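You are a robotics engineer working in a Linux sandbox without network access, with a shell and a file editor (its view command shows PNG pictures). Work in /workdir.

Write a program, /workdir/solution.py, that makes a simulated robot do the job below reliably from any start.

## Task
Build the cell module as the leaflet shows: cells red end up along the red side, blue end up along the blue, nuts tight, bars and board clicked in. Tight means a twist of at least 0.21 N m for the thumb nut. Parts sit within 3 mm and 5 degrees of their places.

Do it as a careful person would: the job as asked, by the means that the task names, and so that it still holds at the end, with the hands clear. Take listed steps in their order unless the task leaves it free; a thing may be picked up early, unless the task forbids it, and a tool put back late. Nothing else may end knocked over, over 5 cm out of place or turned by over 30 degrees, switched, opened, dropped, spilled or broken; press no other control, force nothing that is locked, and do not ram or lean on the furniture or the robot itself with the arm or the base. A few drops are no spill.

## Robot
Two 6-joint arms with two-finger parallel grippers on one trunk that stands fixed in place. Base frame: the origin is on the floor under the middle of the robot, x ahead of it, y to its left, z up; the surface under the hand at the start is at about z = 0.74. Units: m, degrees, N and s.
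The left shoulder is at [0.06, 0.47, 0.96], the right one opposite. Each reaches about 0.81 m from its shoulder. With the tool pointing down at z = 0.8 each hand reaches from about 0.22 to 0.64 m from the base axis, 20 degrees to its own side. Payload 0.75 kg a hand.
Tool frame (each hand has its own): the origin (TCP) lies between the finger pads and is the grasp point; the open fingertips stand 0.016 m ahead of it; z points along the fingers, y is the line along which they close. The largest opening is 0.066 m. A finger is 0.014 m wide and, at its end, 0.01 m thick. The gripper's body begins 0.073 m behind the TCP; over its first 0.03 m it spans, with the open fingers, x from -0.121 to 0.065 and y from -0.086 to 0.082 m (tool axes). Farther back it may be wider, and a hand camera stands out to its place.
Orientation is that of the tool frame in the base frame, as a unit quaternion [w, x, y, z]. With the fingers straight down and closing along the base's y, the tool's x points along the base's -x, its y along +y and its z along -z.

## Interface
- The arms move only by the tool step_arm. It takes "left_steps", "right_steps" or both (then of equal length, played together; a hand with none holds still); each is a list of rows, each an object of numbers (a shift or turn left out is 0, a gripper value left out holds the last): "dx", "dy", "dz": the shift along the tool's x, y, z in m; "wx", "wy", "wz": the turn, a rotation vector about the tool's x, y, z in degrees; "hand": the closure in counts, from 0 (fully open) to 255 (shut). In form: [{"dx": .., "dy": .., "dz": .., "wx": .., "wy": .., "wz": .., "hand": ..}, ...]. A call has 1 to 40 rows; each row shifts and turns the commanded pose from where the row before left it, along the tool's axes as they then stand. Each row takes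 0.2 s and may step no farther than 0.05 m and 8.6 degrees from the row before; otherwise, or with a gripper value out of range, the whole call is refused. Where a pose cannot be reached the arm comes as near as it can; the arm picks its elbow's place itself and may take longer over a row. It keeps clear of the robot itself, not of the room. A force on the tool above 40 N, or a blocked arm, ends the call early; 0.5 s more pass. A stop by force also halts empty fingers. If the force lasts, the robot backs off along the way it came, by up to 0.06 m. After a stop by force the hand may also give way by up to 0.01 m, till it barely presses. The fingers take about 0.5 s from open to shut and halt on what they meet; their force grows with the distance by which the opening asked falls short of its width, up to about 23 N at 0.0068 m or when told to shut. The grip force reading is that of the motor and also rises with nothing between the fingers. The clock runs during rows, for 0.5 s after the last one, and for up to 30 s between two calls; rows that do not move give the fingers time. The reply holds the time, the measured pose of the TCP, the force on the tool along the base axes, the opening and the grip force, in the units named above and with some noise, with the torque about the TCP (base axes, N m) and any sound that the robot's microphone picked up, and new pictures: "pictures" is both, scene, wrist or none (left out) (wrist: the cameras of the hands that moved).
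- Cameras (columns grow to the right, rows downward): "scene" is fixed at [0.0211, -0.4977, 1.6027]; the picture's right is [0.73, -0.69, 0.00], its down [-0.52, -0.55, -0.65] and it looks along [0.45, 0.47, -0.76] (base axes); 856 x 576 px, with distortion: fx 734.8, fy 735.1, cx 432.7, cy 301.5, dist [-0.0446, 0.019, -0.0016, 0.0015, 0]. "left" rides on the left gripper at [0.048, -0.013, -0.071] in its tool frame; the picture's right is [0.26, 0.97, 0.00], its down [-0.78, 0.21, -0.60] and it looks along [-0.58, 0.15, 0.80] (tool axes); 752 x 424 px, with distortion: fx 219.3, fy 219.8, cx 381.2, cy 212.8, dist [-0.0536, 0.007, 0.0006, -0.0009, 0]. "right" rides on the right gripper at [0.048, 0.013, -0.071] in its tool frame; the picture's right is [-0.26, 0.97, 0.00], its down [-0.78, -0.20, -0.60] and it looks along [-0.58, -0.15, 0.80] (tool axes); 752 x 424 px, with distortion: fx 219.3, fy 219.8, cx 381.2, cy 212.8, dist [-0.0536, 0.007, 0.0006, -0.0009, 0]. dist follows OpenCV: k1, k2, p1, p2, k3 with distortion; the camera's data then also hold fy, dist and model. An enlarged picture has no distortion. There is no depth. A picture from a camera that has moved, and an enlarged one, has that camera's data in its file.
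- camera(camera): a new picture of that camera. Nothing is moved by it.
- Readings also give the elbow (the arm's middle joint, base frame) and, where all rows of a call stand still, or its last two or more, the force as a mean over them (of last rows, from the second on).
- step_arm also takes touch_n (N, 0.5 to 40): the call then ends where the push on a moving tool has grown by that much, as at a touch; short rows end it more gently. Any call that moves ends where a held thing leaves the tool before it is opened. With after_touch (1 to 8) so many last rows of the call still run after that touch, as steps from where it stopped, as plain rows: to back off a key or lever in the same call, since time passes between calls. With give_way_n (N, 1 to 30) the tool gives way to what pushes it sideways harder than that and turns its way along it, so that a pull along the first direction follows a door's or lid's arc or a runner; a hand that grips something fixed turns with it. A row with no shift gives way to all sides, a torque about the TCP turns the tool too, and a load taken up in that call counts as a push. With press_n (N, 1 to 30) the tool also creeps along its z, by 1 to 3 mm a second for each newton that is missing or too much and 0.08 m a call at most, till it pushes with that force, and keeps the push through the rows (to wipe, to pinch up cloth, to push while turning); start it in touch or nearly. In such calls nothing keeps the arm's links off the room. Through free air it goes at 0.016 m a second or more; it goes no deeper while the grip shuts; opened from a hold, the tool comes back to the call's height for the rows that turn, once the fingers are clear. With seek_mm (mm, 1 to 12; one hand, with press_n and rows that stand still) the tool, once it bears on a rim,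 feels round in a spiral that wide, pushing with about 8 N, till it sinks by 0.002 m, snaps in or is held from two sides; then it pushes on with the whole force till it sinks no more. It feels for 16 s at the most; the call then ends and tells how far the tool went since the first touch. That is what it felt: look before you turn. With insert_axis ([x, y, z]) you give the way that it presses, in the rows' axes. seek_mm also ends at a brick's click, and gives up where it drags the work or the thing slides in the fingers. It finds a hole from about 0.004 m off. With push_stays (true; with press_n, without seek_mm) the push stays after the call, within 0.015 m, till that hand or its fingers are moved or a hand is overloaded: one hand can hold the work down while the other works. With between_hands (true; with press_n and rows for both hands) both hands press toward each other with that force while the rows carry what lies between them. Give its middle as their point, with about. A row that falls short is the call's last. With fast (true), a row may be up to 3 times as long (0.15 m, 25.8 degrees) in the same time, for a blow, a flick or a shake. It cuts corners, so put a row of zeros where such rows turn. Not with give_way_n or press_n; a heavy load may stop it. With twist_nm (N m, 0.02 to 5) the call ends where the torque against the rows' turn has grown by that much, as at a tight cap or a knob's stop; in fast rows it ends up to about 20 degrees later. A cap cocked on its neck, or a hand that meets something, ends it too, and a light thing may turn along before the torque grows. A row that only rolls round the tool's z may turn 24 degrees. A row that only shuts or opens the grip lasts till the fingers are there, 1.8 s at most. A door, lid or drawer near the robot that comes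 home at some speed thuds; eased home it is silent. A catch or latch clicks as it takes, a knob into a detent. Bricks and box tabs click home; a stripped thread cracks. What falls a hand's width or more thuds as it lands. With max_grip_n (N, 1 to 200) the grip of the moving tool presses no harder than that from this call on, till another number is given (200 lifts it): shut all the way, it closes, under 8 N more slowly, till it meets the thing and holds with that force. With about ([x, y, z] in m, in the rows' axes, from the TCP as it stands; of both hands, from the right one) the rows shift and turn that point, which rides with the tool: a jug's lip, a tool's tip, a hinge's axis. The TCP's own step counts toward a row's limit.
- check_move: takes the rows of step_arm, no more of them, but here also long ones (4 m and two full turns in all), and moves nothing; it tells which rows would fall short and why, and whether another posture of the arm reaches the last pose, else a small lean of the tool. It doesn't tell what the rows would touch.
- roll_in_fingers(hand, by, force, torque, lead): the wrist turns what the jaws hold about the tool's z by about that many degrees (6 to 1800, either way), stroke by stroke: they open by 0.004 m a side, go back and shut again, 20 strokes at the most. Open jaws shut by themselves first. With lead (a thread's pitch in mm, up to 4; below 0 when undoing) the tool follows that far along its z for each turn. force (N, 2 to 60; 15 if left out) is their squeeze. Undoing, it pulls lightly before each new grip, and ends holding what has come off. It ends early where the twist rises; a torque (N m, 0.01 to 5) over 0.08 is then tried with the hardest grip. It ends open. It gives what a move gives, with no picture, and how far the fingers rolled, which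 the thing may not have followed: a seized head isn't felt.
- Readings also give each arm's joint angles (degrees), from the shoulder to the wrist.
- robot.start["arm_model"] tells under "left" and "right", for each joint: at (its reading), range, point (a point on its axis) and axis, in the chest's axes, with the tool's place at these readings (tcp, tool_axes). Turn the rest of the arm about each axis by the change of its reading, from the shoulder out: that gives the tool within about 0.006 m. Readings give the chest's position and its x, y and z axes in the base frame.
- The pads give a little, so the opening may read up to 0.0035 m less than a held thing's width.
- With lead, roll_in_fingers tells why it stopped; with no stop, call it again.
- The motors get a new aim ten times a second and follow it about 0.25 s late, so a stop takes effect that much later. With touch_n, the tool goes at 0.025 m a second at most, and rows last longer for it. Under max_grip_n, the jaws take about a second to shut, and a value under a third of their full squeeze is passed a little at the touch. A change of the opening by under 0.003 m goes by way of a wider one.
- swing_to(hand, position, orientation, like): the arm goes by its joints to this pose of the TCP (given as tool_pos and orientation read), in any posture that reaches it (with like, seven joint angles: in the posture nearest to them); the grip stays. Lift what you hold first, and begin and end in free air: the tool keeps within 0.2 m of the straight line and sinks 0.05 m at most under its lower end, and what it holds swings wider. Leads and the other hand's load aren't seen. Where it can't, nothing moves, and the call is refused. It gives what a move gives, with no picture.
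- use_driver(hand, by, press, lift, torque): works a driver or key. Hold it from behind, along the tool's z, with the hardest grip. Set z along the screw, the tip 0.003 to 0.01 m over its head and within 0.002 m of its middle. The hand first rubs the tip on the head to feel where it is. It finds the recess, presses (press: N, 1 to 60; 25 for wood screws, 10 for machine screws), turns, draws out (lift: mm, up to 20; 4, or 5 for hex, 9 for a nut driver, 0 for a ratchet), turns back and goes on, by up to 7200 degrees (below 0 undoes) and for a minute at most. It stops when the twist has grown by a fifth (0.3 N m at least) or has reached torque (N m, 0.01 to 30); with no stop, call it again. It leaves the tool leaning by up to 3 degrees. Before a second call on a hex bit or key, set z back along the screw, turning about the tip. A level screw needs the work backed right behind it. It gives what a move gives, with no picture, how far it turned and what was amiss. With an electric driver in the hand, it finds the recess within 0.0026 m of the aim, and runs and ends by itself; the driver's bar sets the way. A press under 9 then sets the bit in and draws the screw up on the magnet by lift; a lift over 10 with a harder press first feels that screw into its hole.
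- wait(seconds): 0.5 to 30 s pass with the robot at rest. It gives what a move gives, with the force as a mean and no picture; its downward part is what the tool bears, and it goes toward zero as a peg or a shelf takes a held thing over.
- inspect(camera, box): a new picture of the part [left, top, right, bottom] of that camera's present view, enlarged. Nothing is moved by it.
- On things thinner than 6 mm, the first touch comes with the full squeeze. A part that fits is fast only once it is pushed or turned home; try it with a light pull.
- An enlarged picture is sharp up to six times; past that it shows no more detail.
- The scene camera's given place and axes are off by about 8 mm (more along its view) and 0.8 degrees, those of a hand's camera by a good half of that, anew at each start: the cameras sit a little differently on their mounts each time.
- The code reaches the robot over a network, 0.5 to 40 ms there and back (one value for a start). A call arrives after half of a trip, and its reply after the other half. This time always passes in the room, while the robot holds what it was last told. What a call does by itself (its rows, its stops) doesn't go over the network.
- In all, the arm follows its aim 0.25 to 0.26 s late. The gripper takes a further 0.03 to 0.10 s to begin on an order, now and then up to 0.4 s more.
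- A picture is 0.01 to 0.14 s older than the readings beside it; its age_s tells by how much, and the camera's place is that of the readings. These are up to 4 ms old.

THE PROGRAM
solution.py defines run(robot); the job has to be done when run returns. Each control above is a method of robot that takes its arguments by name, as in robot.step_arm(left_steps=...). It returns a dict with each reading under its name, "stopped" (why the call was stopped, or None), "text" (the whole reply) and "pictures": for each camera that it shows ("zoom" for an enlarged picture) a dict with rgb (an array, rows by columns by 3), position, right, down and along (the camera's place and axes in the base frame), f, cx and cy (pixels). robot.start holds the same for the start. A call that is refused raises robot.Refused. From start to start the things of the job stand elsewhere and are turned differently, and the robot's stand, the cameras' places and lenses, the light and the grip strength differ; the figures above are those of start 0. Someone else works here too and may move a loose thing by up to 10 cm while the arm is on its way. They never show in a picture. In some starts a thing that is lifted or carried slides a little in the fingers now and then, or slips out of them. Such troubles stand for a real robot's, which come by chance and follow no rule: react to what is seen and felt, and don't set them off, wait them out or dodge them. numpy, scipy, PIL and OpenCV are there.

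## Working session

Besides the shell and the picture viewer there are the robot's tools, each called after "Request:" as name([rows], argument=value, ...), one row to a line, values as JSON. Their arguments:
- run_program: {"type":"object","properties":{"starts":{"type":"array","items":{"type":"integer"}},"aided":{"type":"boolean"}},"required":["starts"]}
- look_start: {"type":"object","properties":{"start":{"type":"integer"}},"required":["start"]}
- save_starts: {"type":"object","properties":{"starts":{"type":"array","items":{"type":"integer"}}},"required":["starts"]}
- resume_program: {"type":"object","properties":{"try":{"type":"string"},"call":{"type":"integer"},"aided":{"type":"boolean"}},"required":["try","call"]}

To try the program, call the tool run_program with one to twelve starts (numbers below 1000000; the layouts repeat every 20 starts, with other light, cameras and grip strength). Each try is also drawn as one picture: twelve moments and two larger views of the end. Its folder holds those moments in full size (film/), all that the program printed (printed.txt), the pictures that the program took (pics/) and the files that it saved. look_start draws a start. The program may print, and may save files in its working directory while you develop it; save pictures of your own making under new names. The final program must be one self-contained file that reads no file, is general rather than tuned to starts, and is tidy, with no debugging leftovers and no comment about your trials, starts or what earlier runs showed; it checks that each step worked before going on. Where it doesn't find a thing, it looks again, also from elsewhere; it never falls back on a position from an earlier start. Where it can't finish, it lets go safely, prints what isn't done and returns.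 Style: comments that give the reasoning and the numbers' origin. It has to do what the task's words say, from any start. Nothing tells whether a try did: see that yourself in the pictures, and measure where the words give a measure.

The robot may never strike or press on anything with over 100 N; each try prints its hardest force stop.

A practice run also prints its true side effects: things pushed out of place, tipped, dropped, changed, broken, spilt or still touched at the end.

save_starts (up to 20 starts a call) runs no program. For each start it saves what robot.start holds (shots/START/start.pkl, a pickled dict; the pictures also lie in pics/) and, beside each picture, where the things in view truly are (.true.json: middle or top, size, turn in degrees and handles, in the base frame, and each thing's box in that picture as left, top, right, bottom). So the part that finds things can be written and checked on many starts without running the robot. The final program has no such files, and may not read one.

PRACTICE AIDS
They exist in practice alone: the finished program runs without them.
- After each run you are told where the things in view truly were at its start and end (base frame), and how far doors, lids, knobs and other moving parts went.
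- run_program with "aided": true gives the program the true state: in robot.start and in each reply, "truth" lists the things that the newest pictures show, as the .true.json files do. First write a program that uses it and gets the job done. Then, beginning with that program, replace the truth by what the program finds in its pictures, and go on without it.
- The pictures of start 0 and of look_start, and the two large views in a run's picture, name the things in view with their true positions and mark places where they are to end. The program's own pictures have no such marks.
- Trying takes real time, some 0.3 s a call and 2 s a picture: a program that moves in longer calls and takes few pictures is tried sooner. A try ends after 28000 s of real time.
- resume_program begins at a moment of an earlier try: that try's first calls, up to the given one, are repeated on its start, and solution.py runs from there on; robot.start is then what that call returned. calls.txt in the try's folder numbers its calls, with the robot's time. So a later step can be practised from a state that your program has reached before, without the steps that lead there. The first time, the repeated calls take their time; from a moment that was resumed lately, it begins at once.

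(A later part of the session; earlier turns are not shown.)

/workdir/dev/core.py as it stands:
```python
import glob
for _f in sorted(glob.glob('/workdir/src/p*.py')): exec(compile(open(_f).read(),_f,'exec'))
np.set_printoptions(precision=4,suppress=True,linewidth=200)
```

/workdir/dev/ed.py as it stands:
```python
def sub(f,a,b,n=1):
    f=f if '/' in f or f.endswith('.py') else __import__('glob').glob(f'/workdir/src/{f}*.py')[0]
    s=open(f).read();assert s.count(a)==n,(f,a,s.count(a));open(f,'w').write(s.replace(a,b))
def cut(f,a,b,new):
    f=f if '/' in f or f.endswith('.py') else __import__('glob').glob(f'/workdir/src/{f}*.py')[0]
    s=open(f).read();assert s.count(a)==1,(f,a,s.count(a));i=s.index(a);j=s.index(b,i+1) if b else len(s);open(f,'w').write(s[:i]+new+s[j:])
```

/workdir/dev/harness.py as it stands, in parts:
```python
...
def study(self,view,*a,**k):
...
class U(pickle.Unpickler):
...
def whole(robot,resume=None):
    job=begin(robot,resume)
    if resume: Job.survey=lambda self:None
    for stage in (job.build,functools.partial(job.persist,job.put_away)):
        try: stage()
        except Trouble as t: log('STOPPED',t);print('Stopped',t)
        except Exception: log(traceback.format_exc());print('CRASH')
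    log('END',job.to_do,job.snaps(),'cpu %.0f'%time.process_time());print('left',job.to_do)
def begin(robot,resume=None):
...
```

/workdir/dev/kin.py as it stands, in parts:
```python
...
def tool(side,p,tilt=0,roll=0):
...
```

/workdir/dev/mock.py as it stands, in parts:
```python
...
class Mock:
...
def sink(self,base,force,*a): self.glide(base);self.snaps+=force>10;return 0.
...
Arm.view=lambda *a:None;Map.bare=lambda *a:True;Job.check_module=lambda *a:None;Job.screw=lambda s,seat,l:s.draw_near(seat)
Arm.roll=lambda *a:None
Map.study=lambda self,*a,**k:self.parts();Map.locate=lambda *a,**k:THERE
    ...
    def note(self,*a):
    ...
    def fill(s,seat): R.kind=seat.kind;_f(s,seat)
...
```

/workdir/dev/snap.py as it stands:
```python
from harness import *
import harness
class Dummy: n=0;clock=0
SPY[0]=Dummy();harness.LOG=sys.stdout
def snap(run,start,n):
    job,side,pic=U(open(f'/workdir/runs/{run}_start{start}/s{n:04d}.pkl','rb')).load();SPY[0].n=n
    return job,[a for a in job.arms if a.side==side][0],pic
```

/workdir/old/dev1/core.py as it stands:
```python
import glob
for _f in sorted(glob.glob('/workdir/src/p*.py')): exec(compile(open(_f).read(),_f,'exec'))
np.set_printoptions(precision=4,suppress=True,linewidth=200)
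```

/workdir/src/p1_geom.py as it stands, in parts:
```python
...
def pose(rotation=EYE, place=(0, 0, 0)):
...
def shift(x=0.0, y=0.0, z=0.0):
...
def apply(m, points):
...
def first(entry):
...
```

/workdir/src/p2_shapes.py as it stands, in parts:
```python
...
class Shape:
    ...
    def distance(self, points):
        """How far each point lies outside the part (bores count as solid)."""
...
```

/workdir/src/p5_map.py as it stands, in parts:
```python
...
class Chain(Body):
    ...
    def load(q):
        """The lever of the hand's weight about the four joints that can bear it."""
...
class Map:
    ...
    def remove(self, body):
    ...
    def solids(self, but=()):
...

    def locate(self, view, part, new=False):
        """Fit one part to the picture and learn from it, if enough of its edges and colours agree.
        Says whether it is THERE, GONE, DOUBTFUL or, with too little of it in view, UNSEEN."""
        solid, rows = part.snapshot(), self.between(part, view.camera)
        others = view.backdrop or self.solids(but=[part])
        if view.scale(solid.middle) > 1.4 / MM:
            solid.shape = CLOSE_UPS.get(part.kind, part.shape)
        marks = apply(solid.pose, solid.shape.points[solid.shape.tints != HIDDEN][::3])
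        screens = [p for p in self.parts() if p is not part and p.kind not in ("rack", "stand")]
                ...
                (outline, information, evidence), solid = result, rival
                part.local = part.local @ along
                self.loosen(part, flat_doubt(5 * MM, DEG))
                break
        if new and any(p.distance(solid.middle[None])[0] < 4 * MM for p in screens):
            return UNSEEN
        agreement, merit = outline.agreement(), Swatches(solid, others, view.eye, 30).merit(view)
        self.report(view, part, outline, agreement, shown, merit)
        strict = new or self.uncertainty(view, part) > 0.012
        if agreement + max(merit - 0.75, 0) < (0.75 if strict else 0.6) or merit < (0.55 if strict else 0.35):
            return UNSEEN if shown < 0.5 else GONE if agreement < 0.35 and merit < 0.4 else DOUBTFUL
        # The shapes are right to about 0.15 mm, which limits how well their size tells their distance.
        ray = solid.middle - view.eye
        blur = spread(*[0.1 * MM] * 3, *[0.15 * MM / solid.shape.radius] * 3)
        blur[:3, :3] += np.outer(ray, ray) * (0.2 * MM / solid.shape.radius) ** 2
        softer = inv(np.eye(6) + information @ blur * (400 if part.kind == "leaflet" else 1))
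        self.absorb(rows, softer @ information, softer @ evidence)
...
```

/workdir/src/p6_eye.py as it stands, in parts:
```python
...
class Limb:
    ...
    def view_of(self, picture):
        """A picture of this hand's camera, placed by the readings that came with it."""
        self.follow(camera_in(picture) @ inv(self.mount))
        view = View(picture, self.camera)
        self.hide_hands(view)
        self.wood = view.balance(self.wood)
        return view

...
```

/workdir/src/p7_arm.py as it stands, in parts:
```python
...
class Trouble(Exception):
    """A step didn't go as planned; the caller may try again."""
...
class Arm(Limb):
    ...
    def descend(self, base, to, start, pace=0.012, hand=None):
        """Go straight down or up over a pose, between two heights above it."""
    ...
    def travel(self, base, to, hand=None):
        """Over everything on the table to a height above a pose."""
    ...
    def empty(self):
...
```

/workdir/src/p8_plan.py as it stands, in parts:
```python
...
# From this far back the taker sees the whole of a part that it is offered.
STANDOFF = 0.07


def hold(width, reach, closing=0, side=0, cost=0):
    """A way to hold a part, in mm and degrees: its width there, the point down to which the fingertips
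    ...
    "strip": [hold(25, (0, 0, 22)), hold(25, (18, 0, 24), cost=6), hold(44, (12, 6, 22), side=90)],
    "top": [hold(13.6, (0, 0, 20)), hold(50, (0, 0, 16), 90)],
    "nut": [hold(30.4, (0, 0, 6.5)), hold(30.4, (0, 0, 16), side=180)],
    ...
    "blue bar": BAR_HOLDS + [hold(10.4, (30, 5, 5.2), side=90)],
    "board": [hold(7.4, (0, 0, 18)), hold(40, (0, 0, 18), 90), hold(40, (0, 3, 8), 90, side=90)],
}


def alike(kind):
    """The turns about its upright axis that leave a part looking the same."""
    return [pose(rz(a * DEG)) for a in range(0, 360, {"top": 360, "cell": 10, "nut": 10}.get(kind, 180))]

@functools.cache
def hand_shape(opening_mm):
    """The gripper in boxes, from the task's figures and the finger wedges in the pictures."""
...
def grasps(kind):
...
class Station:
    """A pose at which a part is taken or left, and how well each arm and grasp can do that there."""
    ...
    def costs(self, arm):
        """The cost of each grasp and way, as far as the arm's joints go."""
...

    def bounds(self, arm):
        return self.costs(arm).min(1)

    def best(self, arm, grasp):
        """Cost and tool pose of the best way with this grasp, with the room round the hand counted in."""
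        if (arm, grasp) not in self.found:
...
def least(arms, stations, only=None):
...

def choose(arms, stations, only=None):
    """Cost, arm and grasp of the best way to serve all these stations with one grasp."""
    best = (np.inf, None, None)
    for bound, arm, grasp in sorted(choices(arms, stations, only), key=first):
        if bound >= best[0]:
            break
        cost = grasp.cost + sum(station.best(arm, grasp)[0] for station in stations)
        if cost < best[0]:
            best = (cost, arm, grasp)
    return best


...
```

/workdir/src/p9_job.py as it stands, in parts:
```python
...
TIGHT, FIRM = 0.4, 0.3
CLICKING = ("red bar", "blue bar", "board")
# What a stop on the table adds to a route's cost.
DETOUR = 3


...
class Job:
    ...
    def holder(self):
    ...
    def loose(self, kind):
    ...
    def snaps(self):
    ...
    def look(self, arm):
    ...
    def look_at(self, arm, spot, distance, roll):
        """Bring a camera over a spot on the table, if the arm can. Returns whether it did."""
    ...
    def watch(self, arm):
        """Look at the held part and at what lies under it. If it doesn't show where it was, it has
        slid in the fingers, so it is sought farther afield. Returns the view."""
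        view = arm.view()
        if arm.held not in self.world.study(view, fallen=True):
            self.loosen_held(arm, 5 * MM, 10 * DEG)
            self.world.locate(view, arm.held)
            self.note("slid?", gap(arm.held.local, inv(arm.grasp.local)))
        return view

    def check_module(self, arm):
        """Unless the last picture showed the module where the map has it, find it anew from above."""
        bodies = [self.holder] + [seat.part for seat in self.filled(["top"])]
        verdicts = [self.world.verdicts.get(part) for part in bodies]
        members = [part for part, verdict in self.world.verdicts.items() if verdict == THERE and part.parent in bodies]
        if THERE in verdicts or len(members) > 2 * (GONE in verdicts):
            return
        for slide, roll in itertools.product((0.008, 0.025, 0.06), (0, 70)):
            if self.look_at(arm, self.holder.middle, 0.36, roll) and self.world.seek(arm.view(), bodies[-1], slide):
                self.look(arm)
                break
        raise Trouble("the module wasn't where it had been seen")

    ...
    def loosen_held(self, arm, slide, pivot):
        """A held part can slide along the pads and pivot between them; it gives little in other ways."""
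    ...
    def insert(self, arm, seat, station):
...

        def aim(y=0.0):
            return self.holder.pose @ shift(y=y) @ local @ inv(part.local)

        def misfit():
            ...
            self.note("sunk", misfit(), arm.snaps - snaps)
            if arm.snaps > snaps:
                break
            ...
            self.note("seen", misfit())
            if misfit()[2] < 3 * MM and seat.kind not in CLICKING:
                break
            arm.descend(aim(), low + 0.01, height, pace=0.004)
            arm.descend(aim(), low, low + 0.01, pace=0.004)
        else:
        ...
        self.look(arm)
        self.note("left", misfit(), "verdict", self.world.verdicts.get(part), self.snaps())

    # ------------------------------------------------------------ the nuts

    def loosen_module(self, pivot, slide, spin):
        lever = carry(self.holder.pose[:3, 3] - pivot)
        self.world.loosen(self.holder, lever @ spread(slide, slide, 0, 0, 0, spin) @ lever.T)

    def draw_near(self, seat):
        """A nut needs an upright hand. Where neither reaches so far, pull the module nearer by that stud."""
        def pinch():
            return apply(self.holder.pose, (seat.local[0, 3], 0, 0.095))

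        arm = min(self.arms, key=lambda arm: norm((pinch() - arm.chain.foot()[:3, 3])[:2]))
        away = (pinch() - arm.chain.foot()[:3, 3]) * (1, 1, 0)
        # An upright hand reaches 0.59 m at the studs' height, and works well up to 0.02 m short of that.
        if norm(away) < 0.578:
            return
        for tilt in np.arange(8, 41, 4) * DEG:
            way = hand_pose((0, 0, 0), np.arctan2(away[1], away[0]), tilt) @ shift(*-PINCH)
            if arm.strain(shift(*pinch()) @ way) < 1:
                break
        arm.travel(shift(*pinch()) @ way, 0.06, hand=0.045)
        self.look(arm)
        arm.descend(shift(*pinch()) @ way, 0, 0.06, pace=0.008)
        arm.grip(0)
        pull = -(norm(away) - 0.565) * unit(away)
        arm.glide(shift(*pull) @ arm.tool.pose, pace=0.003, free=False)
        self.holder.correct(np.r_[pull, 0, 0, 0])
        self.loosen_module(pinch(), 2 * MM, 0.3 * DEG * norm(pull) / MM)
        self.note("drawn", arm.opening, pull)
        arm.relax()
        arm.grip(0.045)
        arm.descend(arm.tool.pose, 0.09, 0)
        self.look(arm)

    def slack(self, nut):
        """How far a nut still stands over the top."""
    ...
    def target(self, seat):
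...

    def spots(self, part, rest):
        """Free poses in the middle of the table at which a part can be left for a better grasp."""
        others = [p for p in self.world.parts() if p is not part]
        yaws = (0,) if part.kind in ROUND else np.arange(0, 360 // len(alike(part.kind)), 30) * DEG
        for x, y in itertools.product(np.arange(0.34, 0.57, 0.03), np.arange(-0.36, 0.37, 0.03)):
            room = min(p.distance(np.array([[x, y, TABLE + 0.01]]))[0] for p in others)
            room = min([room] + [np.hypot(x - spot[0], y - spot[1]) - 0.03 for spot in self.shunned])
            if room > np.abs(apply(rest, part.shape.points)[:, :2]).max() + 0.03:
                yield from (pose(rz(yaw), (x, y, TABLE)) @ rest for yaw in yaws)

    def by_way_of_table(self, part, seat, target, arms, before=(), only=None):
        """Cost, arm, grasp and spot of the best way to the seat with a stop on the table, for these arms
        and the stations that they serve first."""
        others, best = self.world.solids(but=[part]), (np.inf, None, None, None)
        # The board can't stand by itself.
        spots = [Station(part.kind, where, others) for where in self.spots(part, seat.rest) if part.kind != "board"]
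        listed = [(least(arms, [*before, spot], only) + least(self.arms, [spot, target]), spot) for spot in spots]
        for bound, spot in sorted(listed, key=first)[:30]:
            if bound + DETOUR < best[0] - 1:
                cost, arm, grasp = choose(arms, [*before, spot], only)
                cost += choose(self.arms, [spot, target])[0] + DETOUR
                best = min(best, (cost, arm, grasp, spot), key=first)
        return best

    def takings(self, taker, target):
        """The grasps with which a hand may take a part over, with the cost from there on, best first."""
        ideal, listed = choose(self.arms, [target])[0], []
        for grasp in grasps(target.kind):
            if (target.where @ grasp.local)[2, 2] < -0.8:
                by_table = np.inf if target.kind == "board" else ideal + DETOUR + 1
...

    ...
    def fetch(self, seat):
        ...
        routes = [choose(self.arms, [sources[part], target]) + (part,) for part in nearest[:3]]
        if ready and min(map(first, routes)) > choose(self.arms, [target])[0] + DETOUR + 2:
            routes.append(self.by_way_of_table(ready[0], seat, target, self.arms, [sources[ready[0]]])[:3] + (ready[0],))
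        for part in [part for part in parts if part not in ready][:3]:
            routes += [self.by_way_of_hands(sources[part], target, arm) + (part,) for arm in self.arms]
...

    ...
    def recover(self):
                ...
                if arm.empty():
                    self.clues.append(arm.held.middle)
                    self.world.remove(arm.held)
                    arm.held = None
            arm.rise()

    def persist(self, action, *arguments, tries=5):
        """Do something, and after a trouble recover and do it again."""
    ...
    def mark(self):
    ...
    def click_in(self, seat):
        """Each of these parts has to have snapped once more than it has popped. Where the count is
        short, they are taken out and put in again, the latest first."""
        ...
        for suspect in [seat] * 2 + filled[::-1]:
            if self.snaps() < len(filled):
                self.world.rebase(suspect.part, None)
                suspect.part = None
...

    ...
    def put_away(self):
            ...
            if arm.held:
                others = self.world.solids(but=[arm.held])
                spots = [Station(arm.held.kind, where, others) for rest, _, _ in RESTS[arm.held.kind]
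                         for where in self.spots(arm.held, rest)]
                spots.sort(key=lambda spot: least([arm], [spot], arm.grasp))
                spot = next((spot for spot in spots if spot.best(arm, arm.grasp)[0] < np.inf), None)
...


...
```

View /workdir/v/a.png

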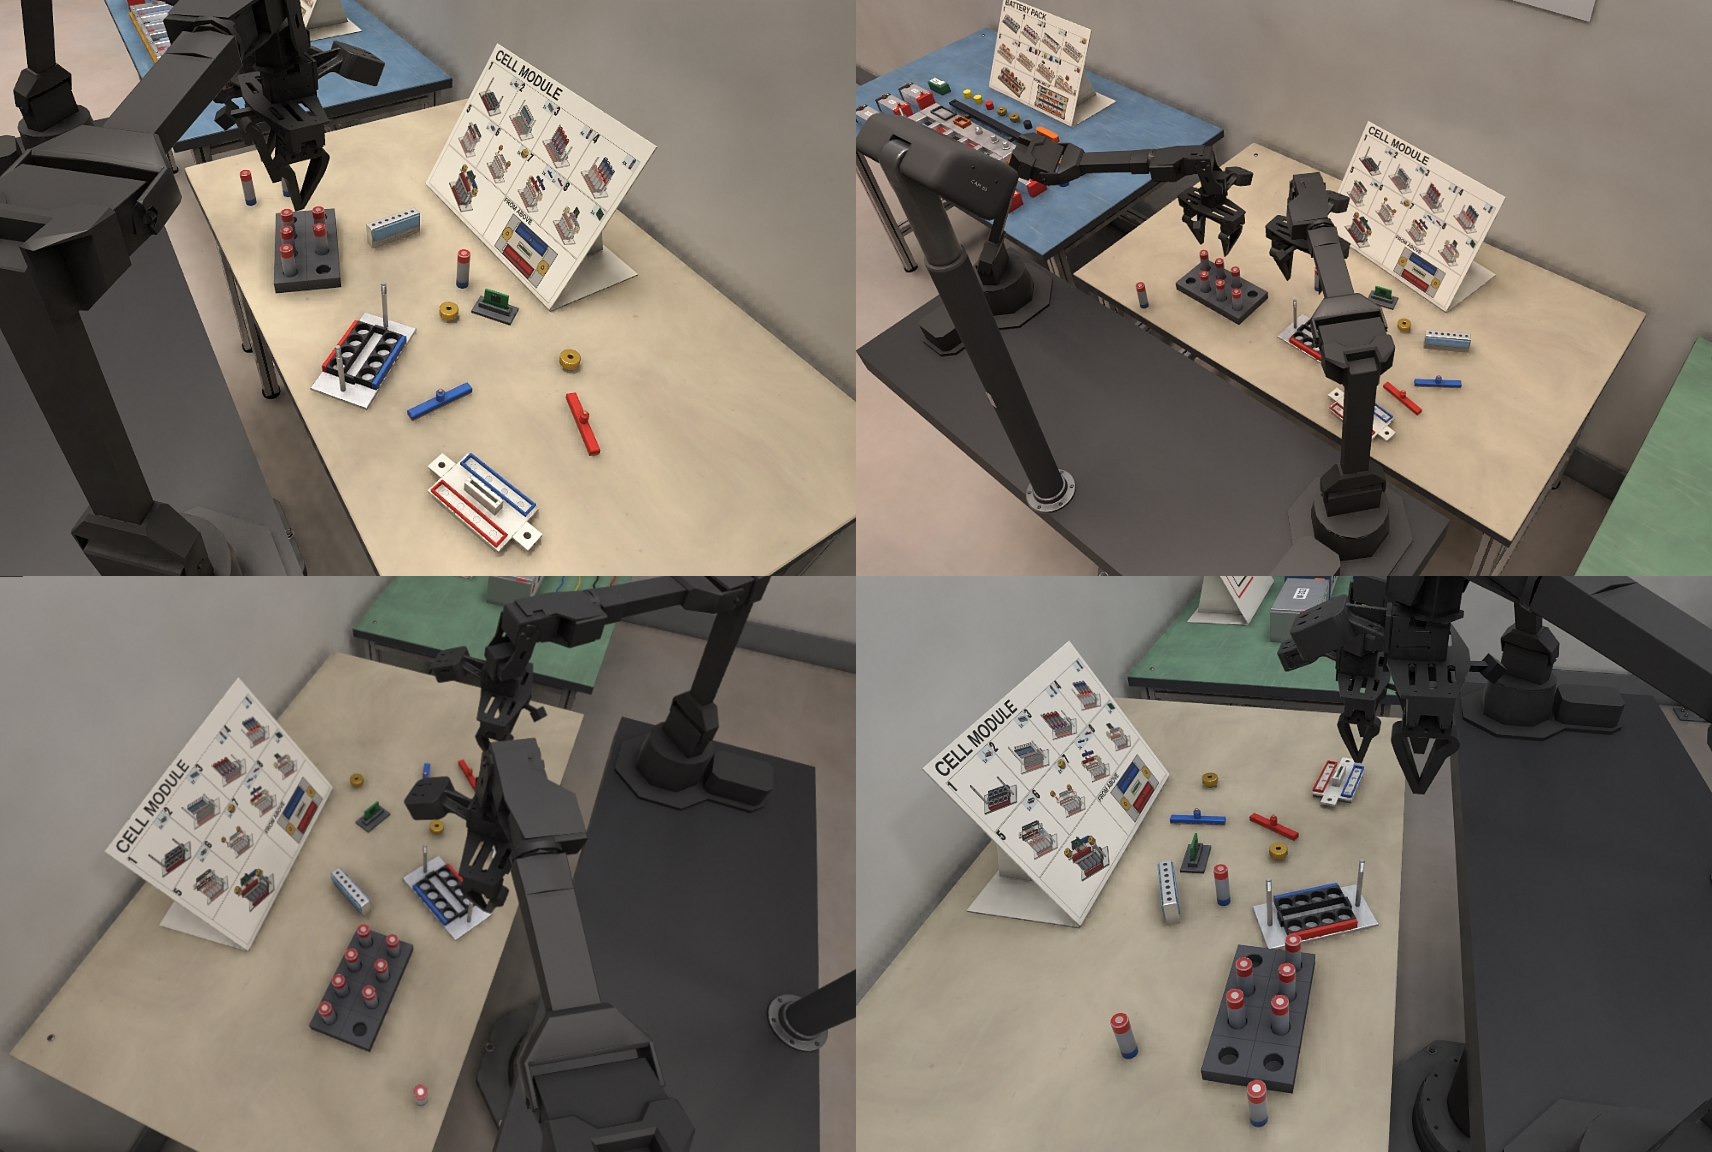

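```bash
cd /workdir; rm -rf old/src_020; cp -r src old/src_020; cat > /tmp/e.py <<'E'
from ed import *
# holds
sub('p8','''    "top": [hold(13.6, (0, 0, 20)), hold(50, (0, 0, 16), 90)],''','''    # Held across its ridge, the top hides the whole module from the camera.
    "top": [hold(13.6, (0, 0, 20), cost=3), hold(50, (0, 0, 16), 90)],''')
sub('p8','''    "board": [hold(7.4, (0, 0, 18)), hold(40, (0, 0, 18), 90), hold(40, (0, 3, 8), 90, side=90)],
}
''','''    "board": [hold(7.4, (0, 0, 18)), hold(40, (0, 0, 18), 90), hold(40, (0, 3, 8), 90, side=90)],
    # These hold nothing: the fingertips bear on a part from above to press it home.
    "bar's back": [hold(26, (0, 0, 10.3), a, cost=abs(a - 90) / 30) for a in (60, 90, 120)] + [hold(0, (0, 0, 30.6), cost=3)],
    "board's edge": [hold(14, (0, 0, 35.3), 90), hold(0, (0, 0, 35.3), cost=1)],
}
''')
sub('p8','''    def bounds(self, arm):
        return self.costs(arm).min(1)
''','''    def bounds(self, arm):
        """The least that each grasp can cost here, or what it does cost where that has been worked out."""
        return np.array([self.found.get((arm, grasp), [bound])[0]
                         for grasp, bound in zip(grasps(self.kind), self.costs(arm).min(1))])
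''')
sub('p8','''def choose(arms, stations, only=None):''','''def choose(arms, stations, only=None):''')
sub('p8','''@functools.cache
def passes(''','''def best_stop(arms, before, spots, target, only):
    """Cost, arm, grasp and spot of the best way for these arms from the stations before to one of the
    spots, and for either arm from there to the target with a new grasp."""
    anyone, best = [arms[0], arms[0].other], (np.inf, None, None, None)
    listed = [(least(arms, [*before, spot], only) + least(anyone, [spot, target]), spot) for spot in spots]
    for bound, spot in sorted(listed, key=first)[:40]:
        if bound + DETOUR < best[0] - 1:
            cost, arm, grasp = choose(arms, [*before, spot], only)
            best = min(best, (cost + choose(anyone, [spot, target])[0] + DETOUR, arm, grasp, spot), key=first)
    return best


@functools.cache
def passes(''')
sub('p8','''STANDOFF = 0.07
''','''STANDOFF = 0.07
# What a stop on the table adds to a route's cost.
DETOUR = 3
''')
sub('p9','''CLICKING = ("red bar", "blue bar", "board")
# What a stop on the table adds to a route's cost.
DETOUR = 3
''','''# The parts that click in, and where they are pressed.
CLICKING = {"red bar": "bar's back", "blue bar": "bar's back", "board": "board's edge"}
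''')
cut('p9','    def spots(self, part, rest):','    def takings(','''    def spots(self, part, rest):
        """Stations in the middle of the table at which a part can be left with room all round it."""
        others, points = self.world.solids(but=[part]), apply(rest, part.shape.points)
        outline = np.array([(x, y, 0.01) for x, y in itertools.product(*np.linspace(points.min(0), points.max(0), 4).T[:2])])
        places = np.array(list(itertools.product(np.arange(0.34, 0.57, 0.03), np.arange(-0.45, 0.46, 0.03), [TABLE])))
        upright = part.kind in ROUND and abs(rest[2, 2]) > 0.9
        for yaw in [0] if upright else np.arange(0, 360 if part.kind == "top" else 180, 30) * DEG:
            covered = (places[:, None] + outline @ rz(yaw).T).reshape(-1, 3)
            room = np.min([solid.distance(covered) for solid in others]
                          + [norm((covered - spot)[:, :2], axis=1) for spot in self.shunned], 0)
            for place in places[room.reshape(len(places), -1).min(1) > 0.03]:
                yield Station(part.kind, pose(rz(yaw), place) @ rest, others)

    def by_way_of_table(self, part, seat, target, arms, before=(), only=None):
        """Cost, arm, grasp and first spot of the best way to the seat with a stop on the table, or else
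        with two, for these arms and the stations that they serve first."""
        # The board can't stand by itself.
        spots = list(self.spots(part, seat.rest)) if part.kind != "board" else []
        for station, arm, grasp in itertools.product(before, arms, grasps(part.kind)):
            station.best(arm, grasp)
        best = best_stop(arms, before, spots, target, only)
        for last in sorted(spots, key=lambda spot: least(self.arms, [spot, target]))[:12:4]:
            onward = choose(self.arms, [last, target])[0] + DETOUR
            if best[0] == np.inf and onward < np.inf:
                cost, *way = best_stop(arms, before, spots, last, only)
                best = (cost + onward, *way)
        return best

''')
sub('p9','''        if ready and min(map(first, routes)) > choose(self.arms, [target])[0] + DETOUR + 2:
            routes.append(self.by_way_of_table(ready[0], seat, target, self.arms, [sources[ready[0]]])[:3] + (ready[0],))
''','''        for n, part in enumerate(ready[:3]):
            if min(map(first, routes)) > choose(self.arms, [target])[0] + DETOUR + 2 + 10 * n:
                routes.append(self.by_way_of_table(part, seat, target, self.arms, [sources[part]])[:3] + (part,))
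''')
cut('p9','                others = self.world.solids(but=[arm.held])\n                spots = [Station','                spots.sort(','''                spots = [spot for rest, _, _ in RESTS[arm.held.kind] for spot in self.spots(arm.held, rest)]
''')
# watch / check_module
cut('p9','        if arm.held not in self.world.study(view, fallen=True):','        return view','''        if arm.held not in self.world.study(view, fallen=True):
            doubt = self.world.doubt.copy()
            self.loosen_held(arm, 5 * MM, 10 * DEG)
            if self.world.locate(view, arm.held, strict=True) != THERE:
                self.world.doubt = doubt
            self.note("slid?", gap(arm.held.local, inv(arm.grasp.local)), self.world.doubt is not doubt)
''')
sub('p5','def locate(self, view, part, new=False):','def locate(self, view, part, new=False, strict=False):')
sub('p5','strict = new or self.uncertainty','strict = strict or new or self.uncertainty')
cut('p9','        """Unless the last picture showed the module','        for slide, roll in','''        """If the last picture didn't show the module where the map has it, find it anew from above."""
        bodies = [self.holder] + [seat.part for seat in self.filled(["top"])]
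        verdicts = [self.world.verdicts.get(part, UNSEEN) for part in bodies]
        members = [part for part, verdict in self.world.verdicts.items() if verdict == THERE and part.parent in bodies]
        if THERE in verdicts or max(verdicts) == UNSEEN or len(members) > 2 * (GONE in verdicts):
            return
''')
# insert
sub('p9','''        def aim(y=0.0):
            return self.holder.pose @ shift(y=y) @ local @ inv(part.local)
''','''        allowance = np.zeros(2)

        def aim(y=0.0):
            return self.holder.pose @ shift(*allowance + (0, y)) @ local @ inv(part.local)
''')
sub('p9','''            if misfit()[2] < 3 * MM and seat.kind not in CLICKING:
                break
''','''            if -5 * MM < misfit()[2] < min(3 * MM, seat.depth / 3):
                break
            # Friction makes the hand stray the same way in each descent.
            allowance[:] = np.clip(allowance - 0.3 * misfit()[:2], -1.5 * MM, 1.5 * MM)
''')
sub('p9','''        self.note("left", misfit(), "verdict", self.world.verdicts.get(part), self.snaps())
''','''        self.note("left", misfit(), "verdict", self.world.verdicts.get(part), self.snaps())
        self.confirm(arm, seat)

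    def confirm(self, arm, seat):
        """A part that the last picture doesn't show in its seat is looked for there from other sides,
        and counts as lost if that seat is seen to be empty."""
        part, verdicts = seat.part, [self.world.verdicts.get(seat.part, UNSEEN)]
        for roll in (0, 70, -70):
            if THERE not in verdicts and self.look_at(arm, part.middle, 0.33, roll):
                self.look(arm)
                self.check_module(arm)
                verdicts.append(self.world.verdicts.get(part, UNSEEN))
        if THERE not in verdicts and GONE in verdicts:
            self.lose(part)
            seat.part = None
            raise Trouble(f"the {seat.kind} didn't stay in its seat")

    def lose(self, part):
        self.clues.append(part.middle)
        self.world.remove(part)

    def press(self, seat):
        """Press a part home with fingers that hold nothing; a hand that grips it easily tears the catch open."""
        part = seat.part
        station = Station(CLICKING[seat.kind], part.pose, self.world.solids(but=[part]), seating=True)
        cost, arm, grasp = choose(self.arms, [station])
        if cost == np.inf:
            raise Trouble(f"no hand can press on the {seat.kind}")
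        way = inv(part.pose) @ station.best(arm, grasp)[1]
        arm.travel(part.pose @ way, 0.04, hand=WIDEST)
        self.look(arm)
        self.check_module(arm)
        arm.descend(part.pose @ way, 0.008, 0.04, pace=0.006, hand=grasp.width)
        height = arm.sink(part.pose @ way, seat.force)
        arm.descend(arm.tool.pose, 0.035, 0, pace=0.006)
        self.note("pressed", seat.kind, arm.side, grasp.tilt, grasp.width, height, self.snaps())
''')
sub('p9','''                    self.clues.append(arm.held.middle)
                    self.world.remove(arm.held)
''','''                    self.lose(arm.held)
''')
cut('p9','        """Each of these parts has to have snapped','        if self.snaps() < len(filled):\n            raise','''        """Each of these parts has to have snapped once more than it has popped. While the count is
        short, they are pressed, the latest first and most often."""
        self.fill(seat)
        filled = self.filled(CLICKING)
        for suspect in ([seat] * 2 + filled[::-1]) * 3:
            if self.snaps() < len(filled):
                self.mark()
                self.persist(self.press, suspect)
''')
E
PYTHONPATH=dev python /tmp/e.py && cd dev && sed -i 's/^Arm.roll=lambda \*a:None/Arm.roll=lambda *a:None;Job.confirm=lambda *a:None/' mock.py && sed -i "s/job.snaps()/job.snaps()/" harness.py && cat > n1.py <<'E'
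from snap import *
job=U(open('/workdir/runs/020_start4/ck0483.pkl','rb')).load()
seat=job.steps['nuts'][0];t=job.target(seat)
for part in job.loose('nut'):
    t0=time.time();s=Station('nut',part.pose,job.world.solids(but=[part]),picking=True)
    r=job.by_way_of_table(part,seat,t,job.arms,[s]);print(r[0],r[1] and (r[1].side,r[2].tilt,r[3].where[:3,3]),time.time()-t0)
for st,n in((13,1604),(3,562)):
    job,arm,pic=snap('020',st,n);t0=time.time()
    spots=[spot for rest,_,_ in RESTS[arm.held.kind] for spot in job.spots(arm.held,rest)]
    spots.sort(key=lambda spot: least([arm], [spot], arm.grasp))
    print(len(spots),[s.best(arm,arm.grasp)[0] for s in spots[:3]],time.time()-t0)
job,arm,pic=snap('020',13,1011)
for seat in job.filled(CLICKING):
    part=seat.part;st=Station(CLICKING[seat.kind], part.pose, job.world.solids(but=[part]), seating=True)
    c,a,g=choose(job.arms,[st]);print(c,a.side,g.tilt,g.width)
E
python n1.py
```

```text
8.200007741914392 ('right', 0, array([ 0.34, -0.06,  0.74])) 2.4454329013824463
12.64371103713445 ('right', 40, array([ 0.34, -0.06,  0.74])) 1.242060661315918
1556 [np.float64(0.00018009408693543823), np.float64(0.00020734847100816034), np.float64(0.00024046412342548616)] 3.675039291381836
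726 [np.float64(0.0010205791305082496), np.float64(0.0011211381074222556), np.float64(0.0020836415036925224)] 1.5860848426818848
0.8895031324847745 left 0 0.026000000000000002
0.722027872029866 left 0 0.026000000000000002
```

```bash
cd /workdir/dev; (python mock.py 4 2 9 > /tmp/m1.txt 2>&1 &); python mock.py 3 13 6 2>&1 | cut -c1-400; sleep 20; cut -c1-400 /tmp/m1.txt; cat ../solution.py
```

```text
3 57s rows 462s low 1000.0   st:>l24T st:>r-8 ce:>r8 ce:>r16 ce:>r16 ce:>r24(6) ce:>l0H>r0 ce:>l0H>r0 ce:>l0H>r0 ce:>l0H>r0 to:>r0 nu:>r0 nu:>r8T nu:>r0 re:>r0 bl:>r0 bo:>r16
13 88s rows 503s low 1000.0   st:>l32T st:>l0 ce:>l0 ce:>l0 ce:>l0 ce:>l0 ce:>l0H>r24 ce:>l0H>r16 ce:>l0H>r8 ce:>l16H>r0 to:>r24(4) nu:>l32T nu:>l0 nu:>r16T nu:>r0 re:>r16(5) bl:>r24(5) bo:>r40(9)
6 54s rows 526s low 1000.0   st:>r0 ce:>r16 ce:>l0T ce:>r0 ce:>l0T ce:>r0 ce:>l0T ce:>r0 ce:>l0H>r0 ce:>l0H>r0 ce:>l0H>r0 ce:>l46H>r0 to:>r0 nu:>r0 nu:>r0 re:>r0 bl:>r0 bo:>r24
4 77s rows 651s low 1000.0   st:>l-16 ce:>l0 ce:>l0 ce:>l0 ce:>l0 ce:>l0H>r-16(4) ce:>l0H>r0T ce:>l0 ce:>l0H>r0T ce:>l0 ce:>l8H>r0T ce:>l0 to:>r16 nu:>r0T nu:>l16T nu:>l0 nu:>r32T nu:>l0 re:>r8 bl:>r24(4) bo:>l40(9)
2 59s rows 590s low 1000.0   st:>l32T st:>r0 ce:>l16 ce:>l24(5) ce:>l0T ce:>r0 ce:>l0T ce:>r0 ce:>l0H>r0 ce:>l0H>r0 ce:>l0H>r0 ce:>r52H>l0T ce:>r0 to:>r0 nu:>r8T nu:>r0 nu:>r40T nu:>r0 re:>r0 bl:>r0 bo:>r8
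9 55s rows 440s low 1000.0   st:>r32T st:>r0 ce:>r0 ce:>l16 ce:>l8 ce:>l8 ce:>l0H>r0 ce:>l0H>r0 ce:>l0H>r0 ce:>l0H>r0 to:>r0 nu:>r0 nu:>r0 re:>r0 bl:>r0 bo:>r16
import sys
sys.path.insert(0,'/workdir/dev')
from harness import whole
def run(robot): whole(robot)
```

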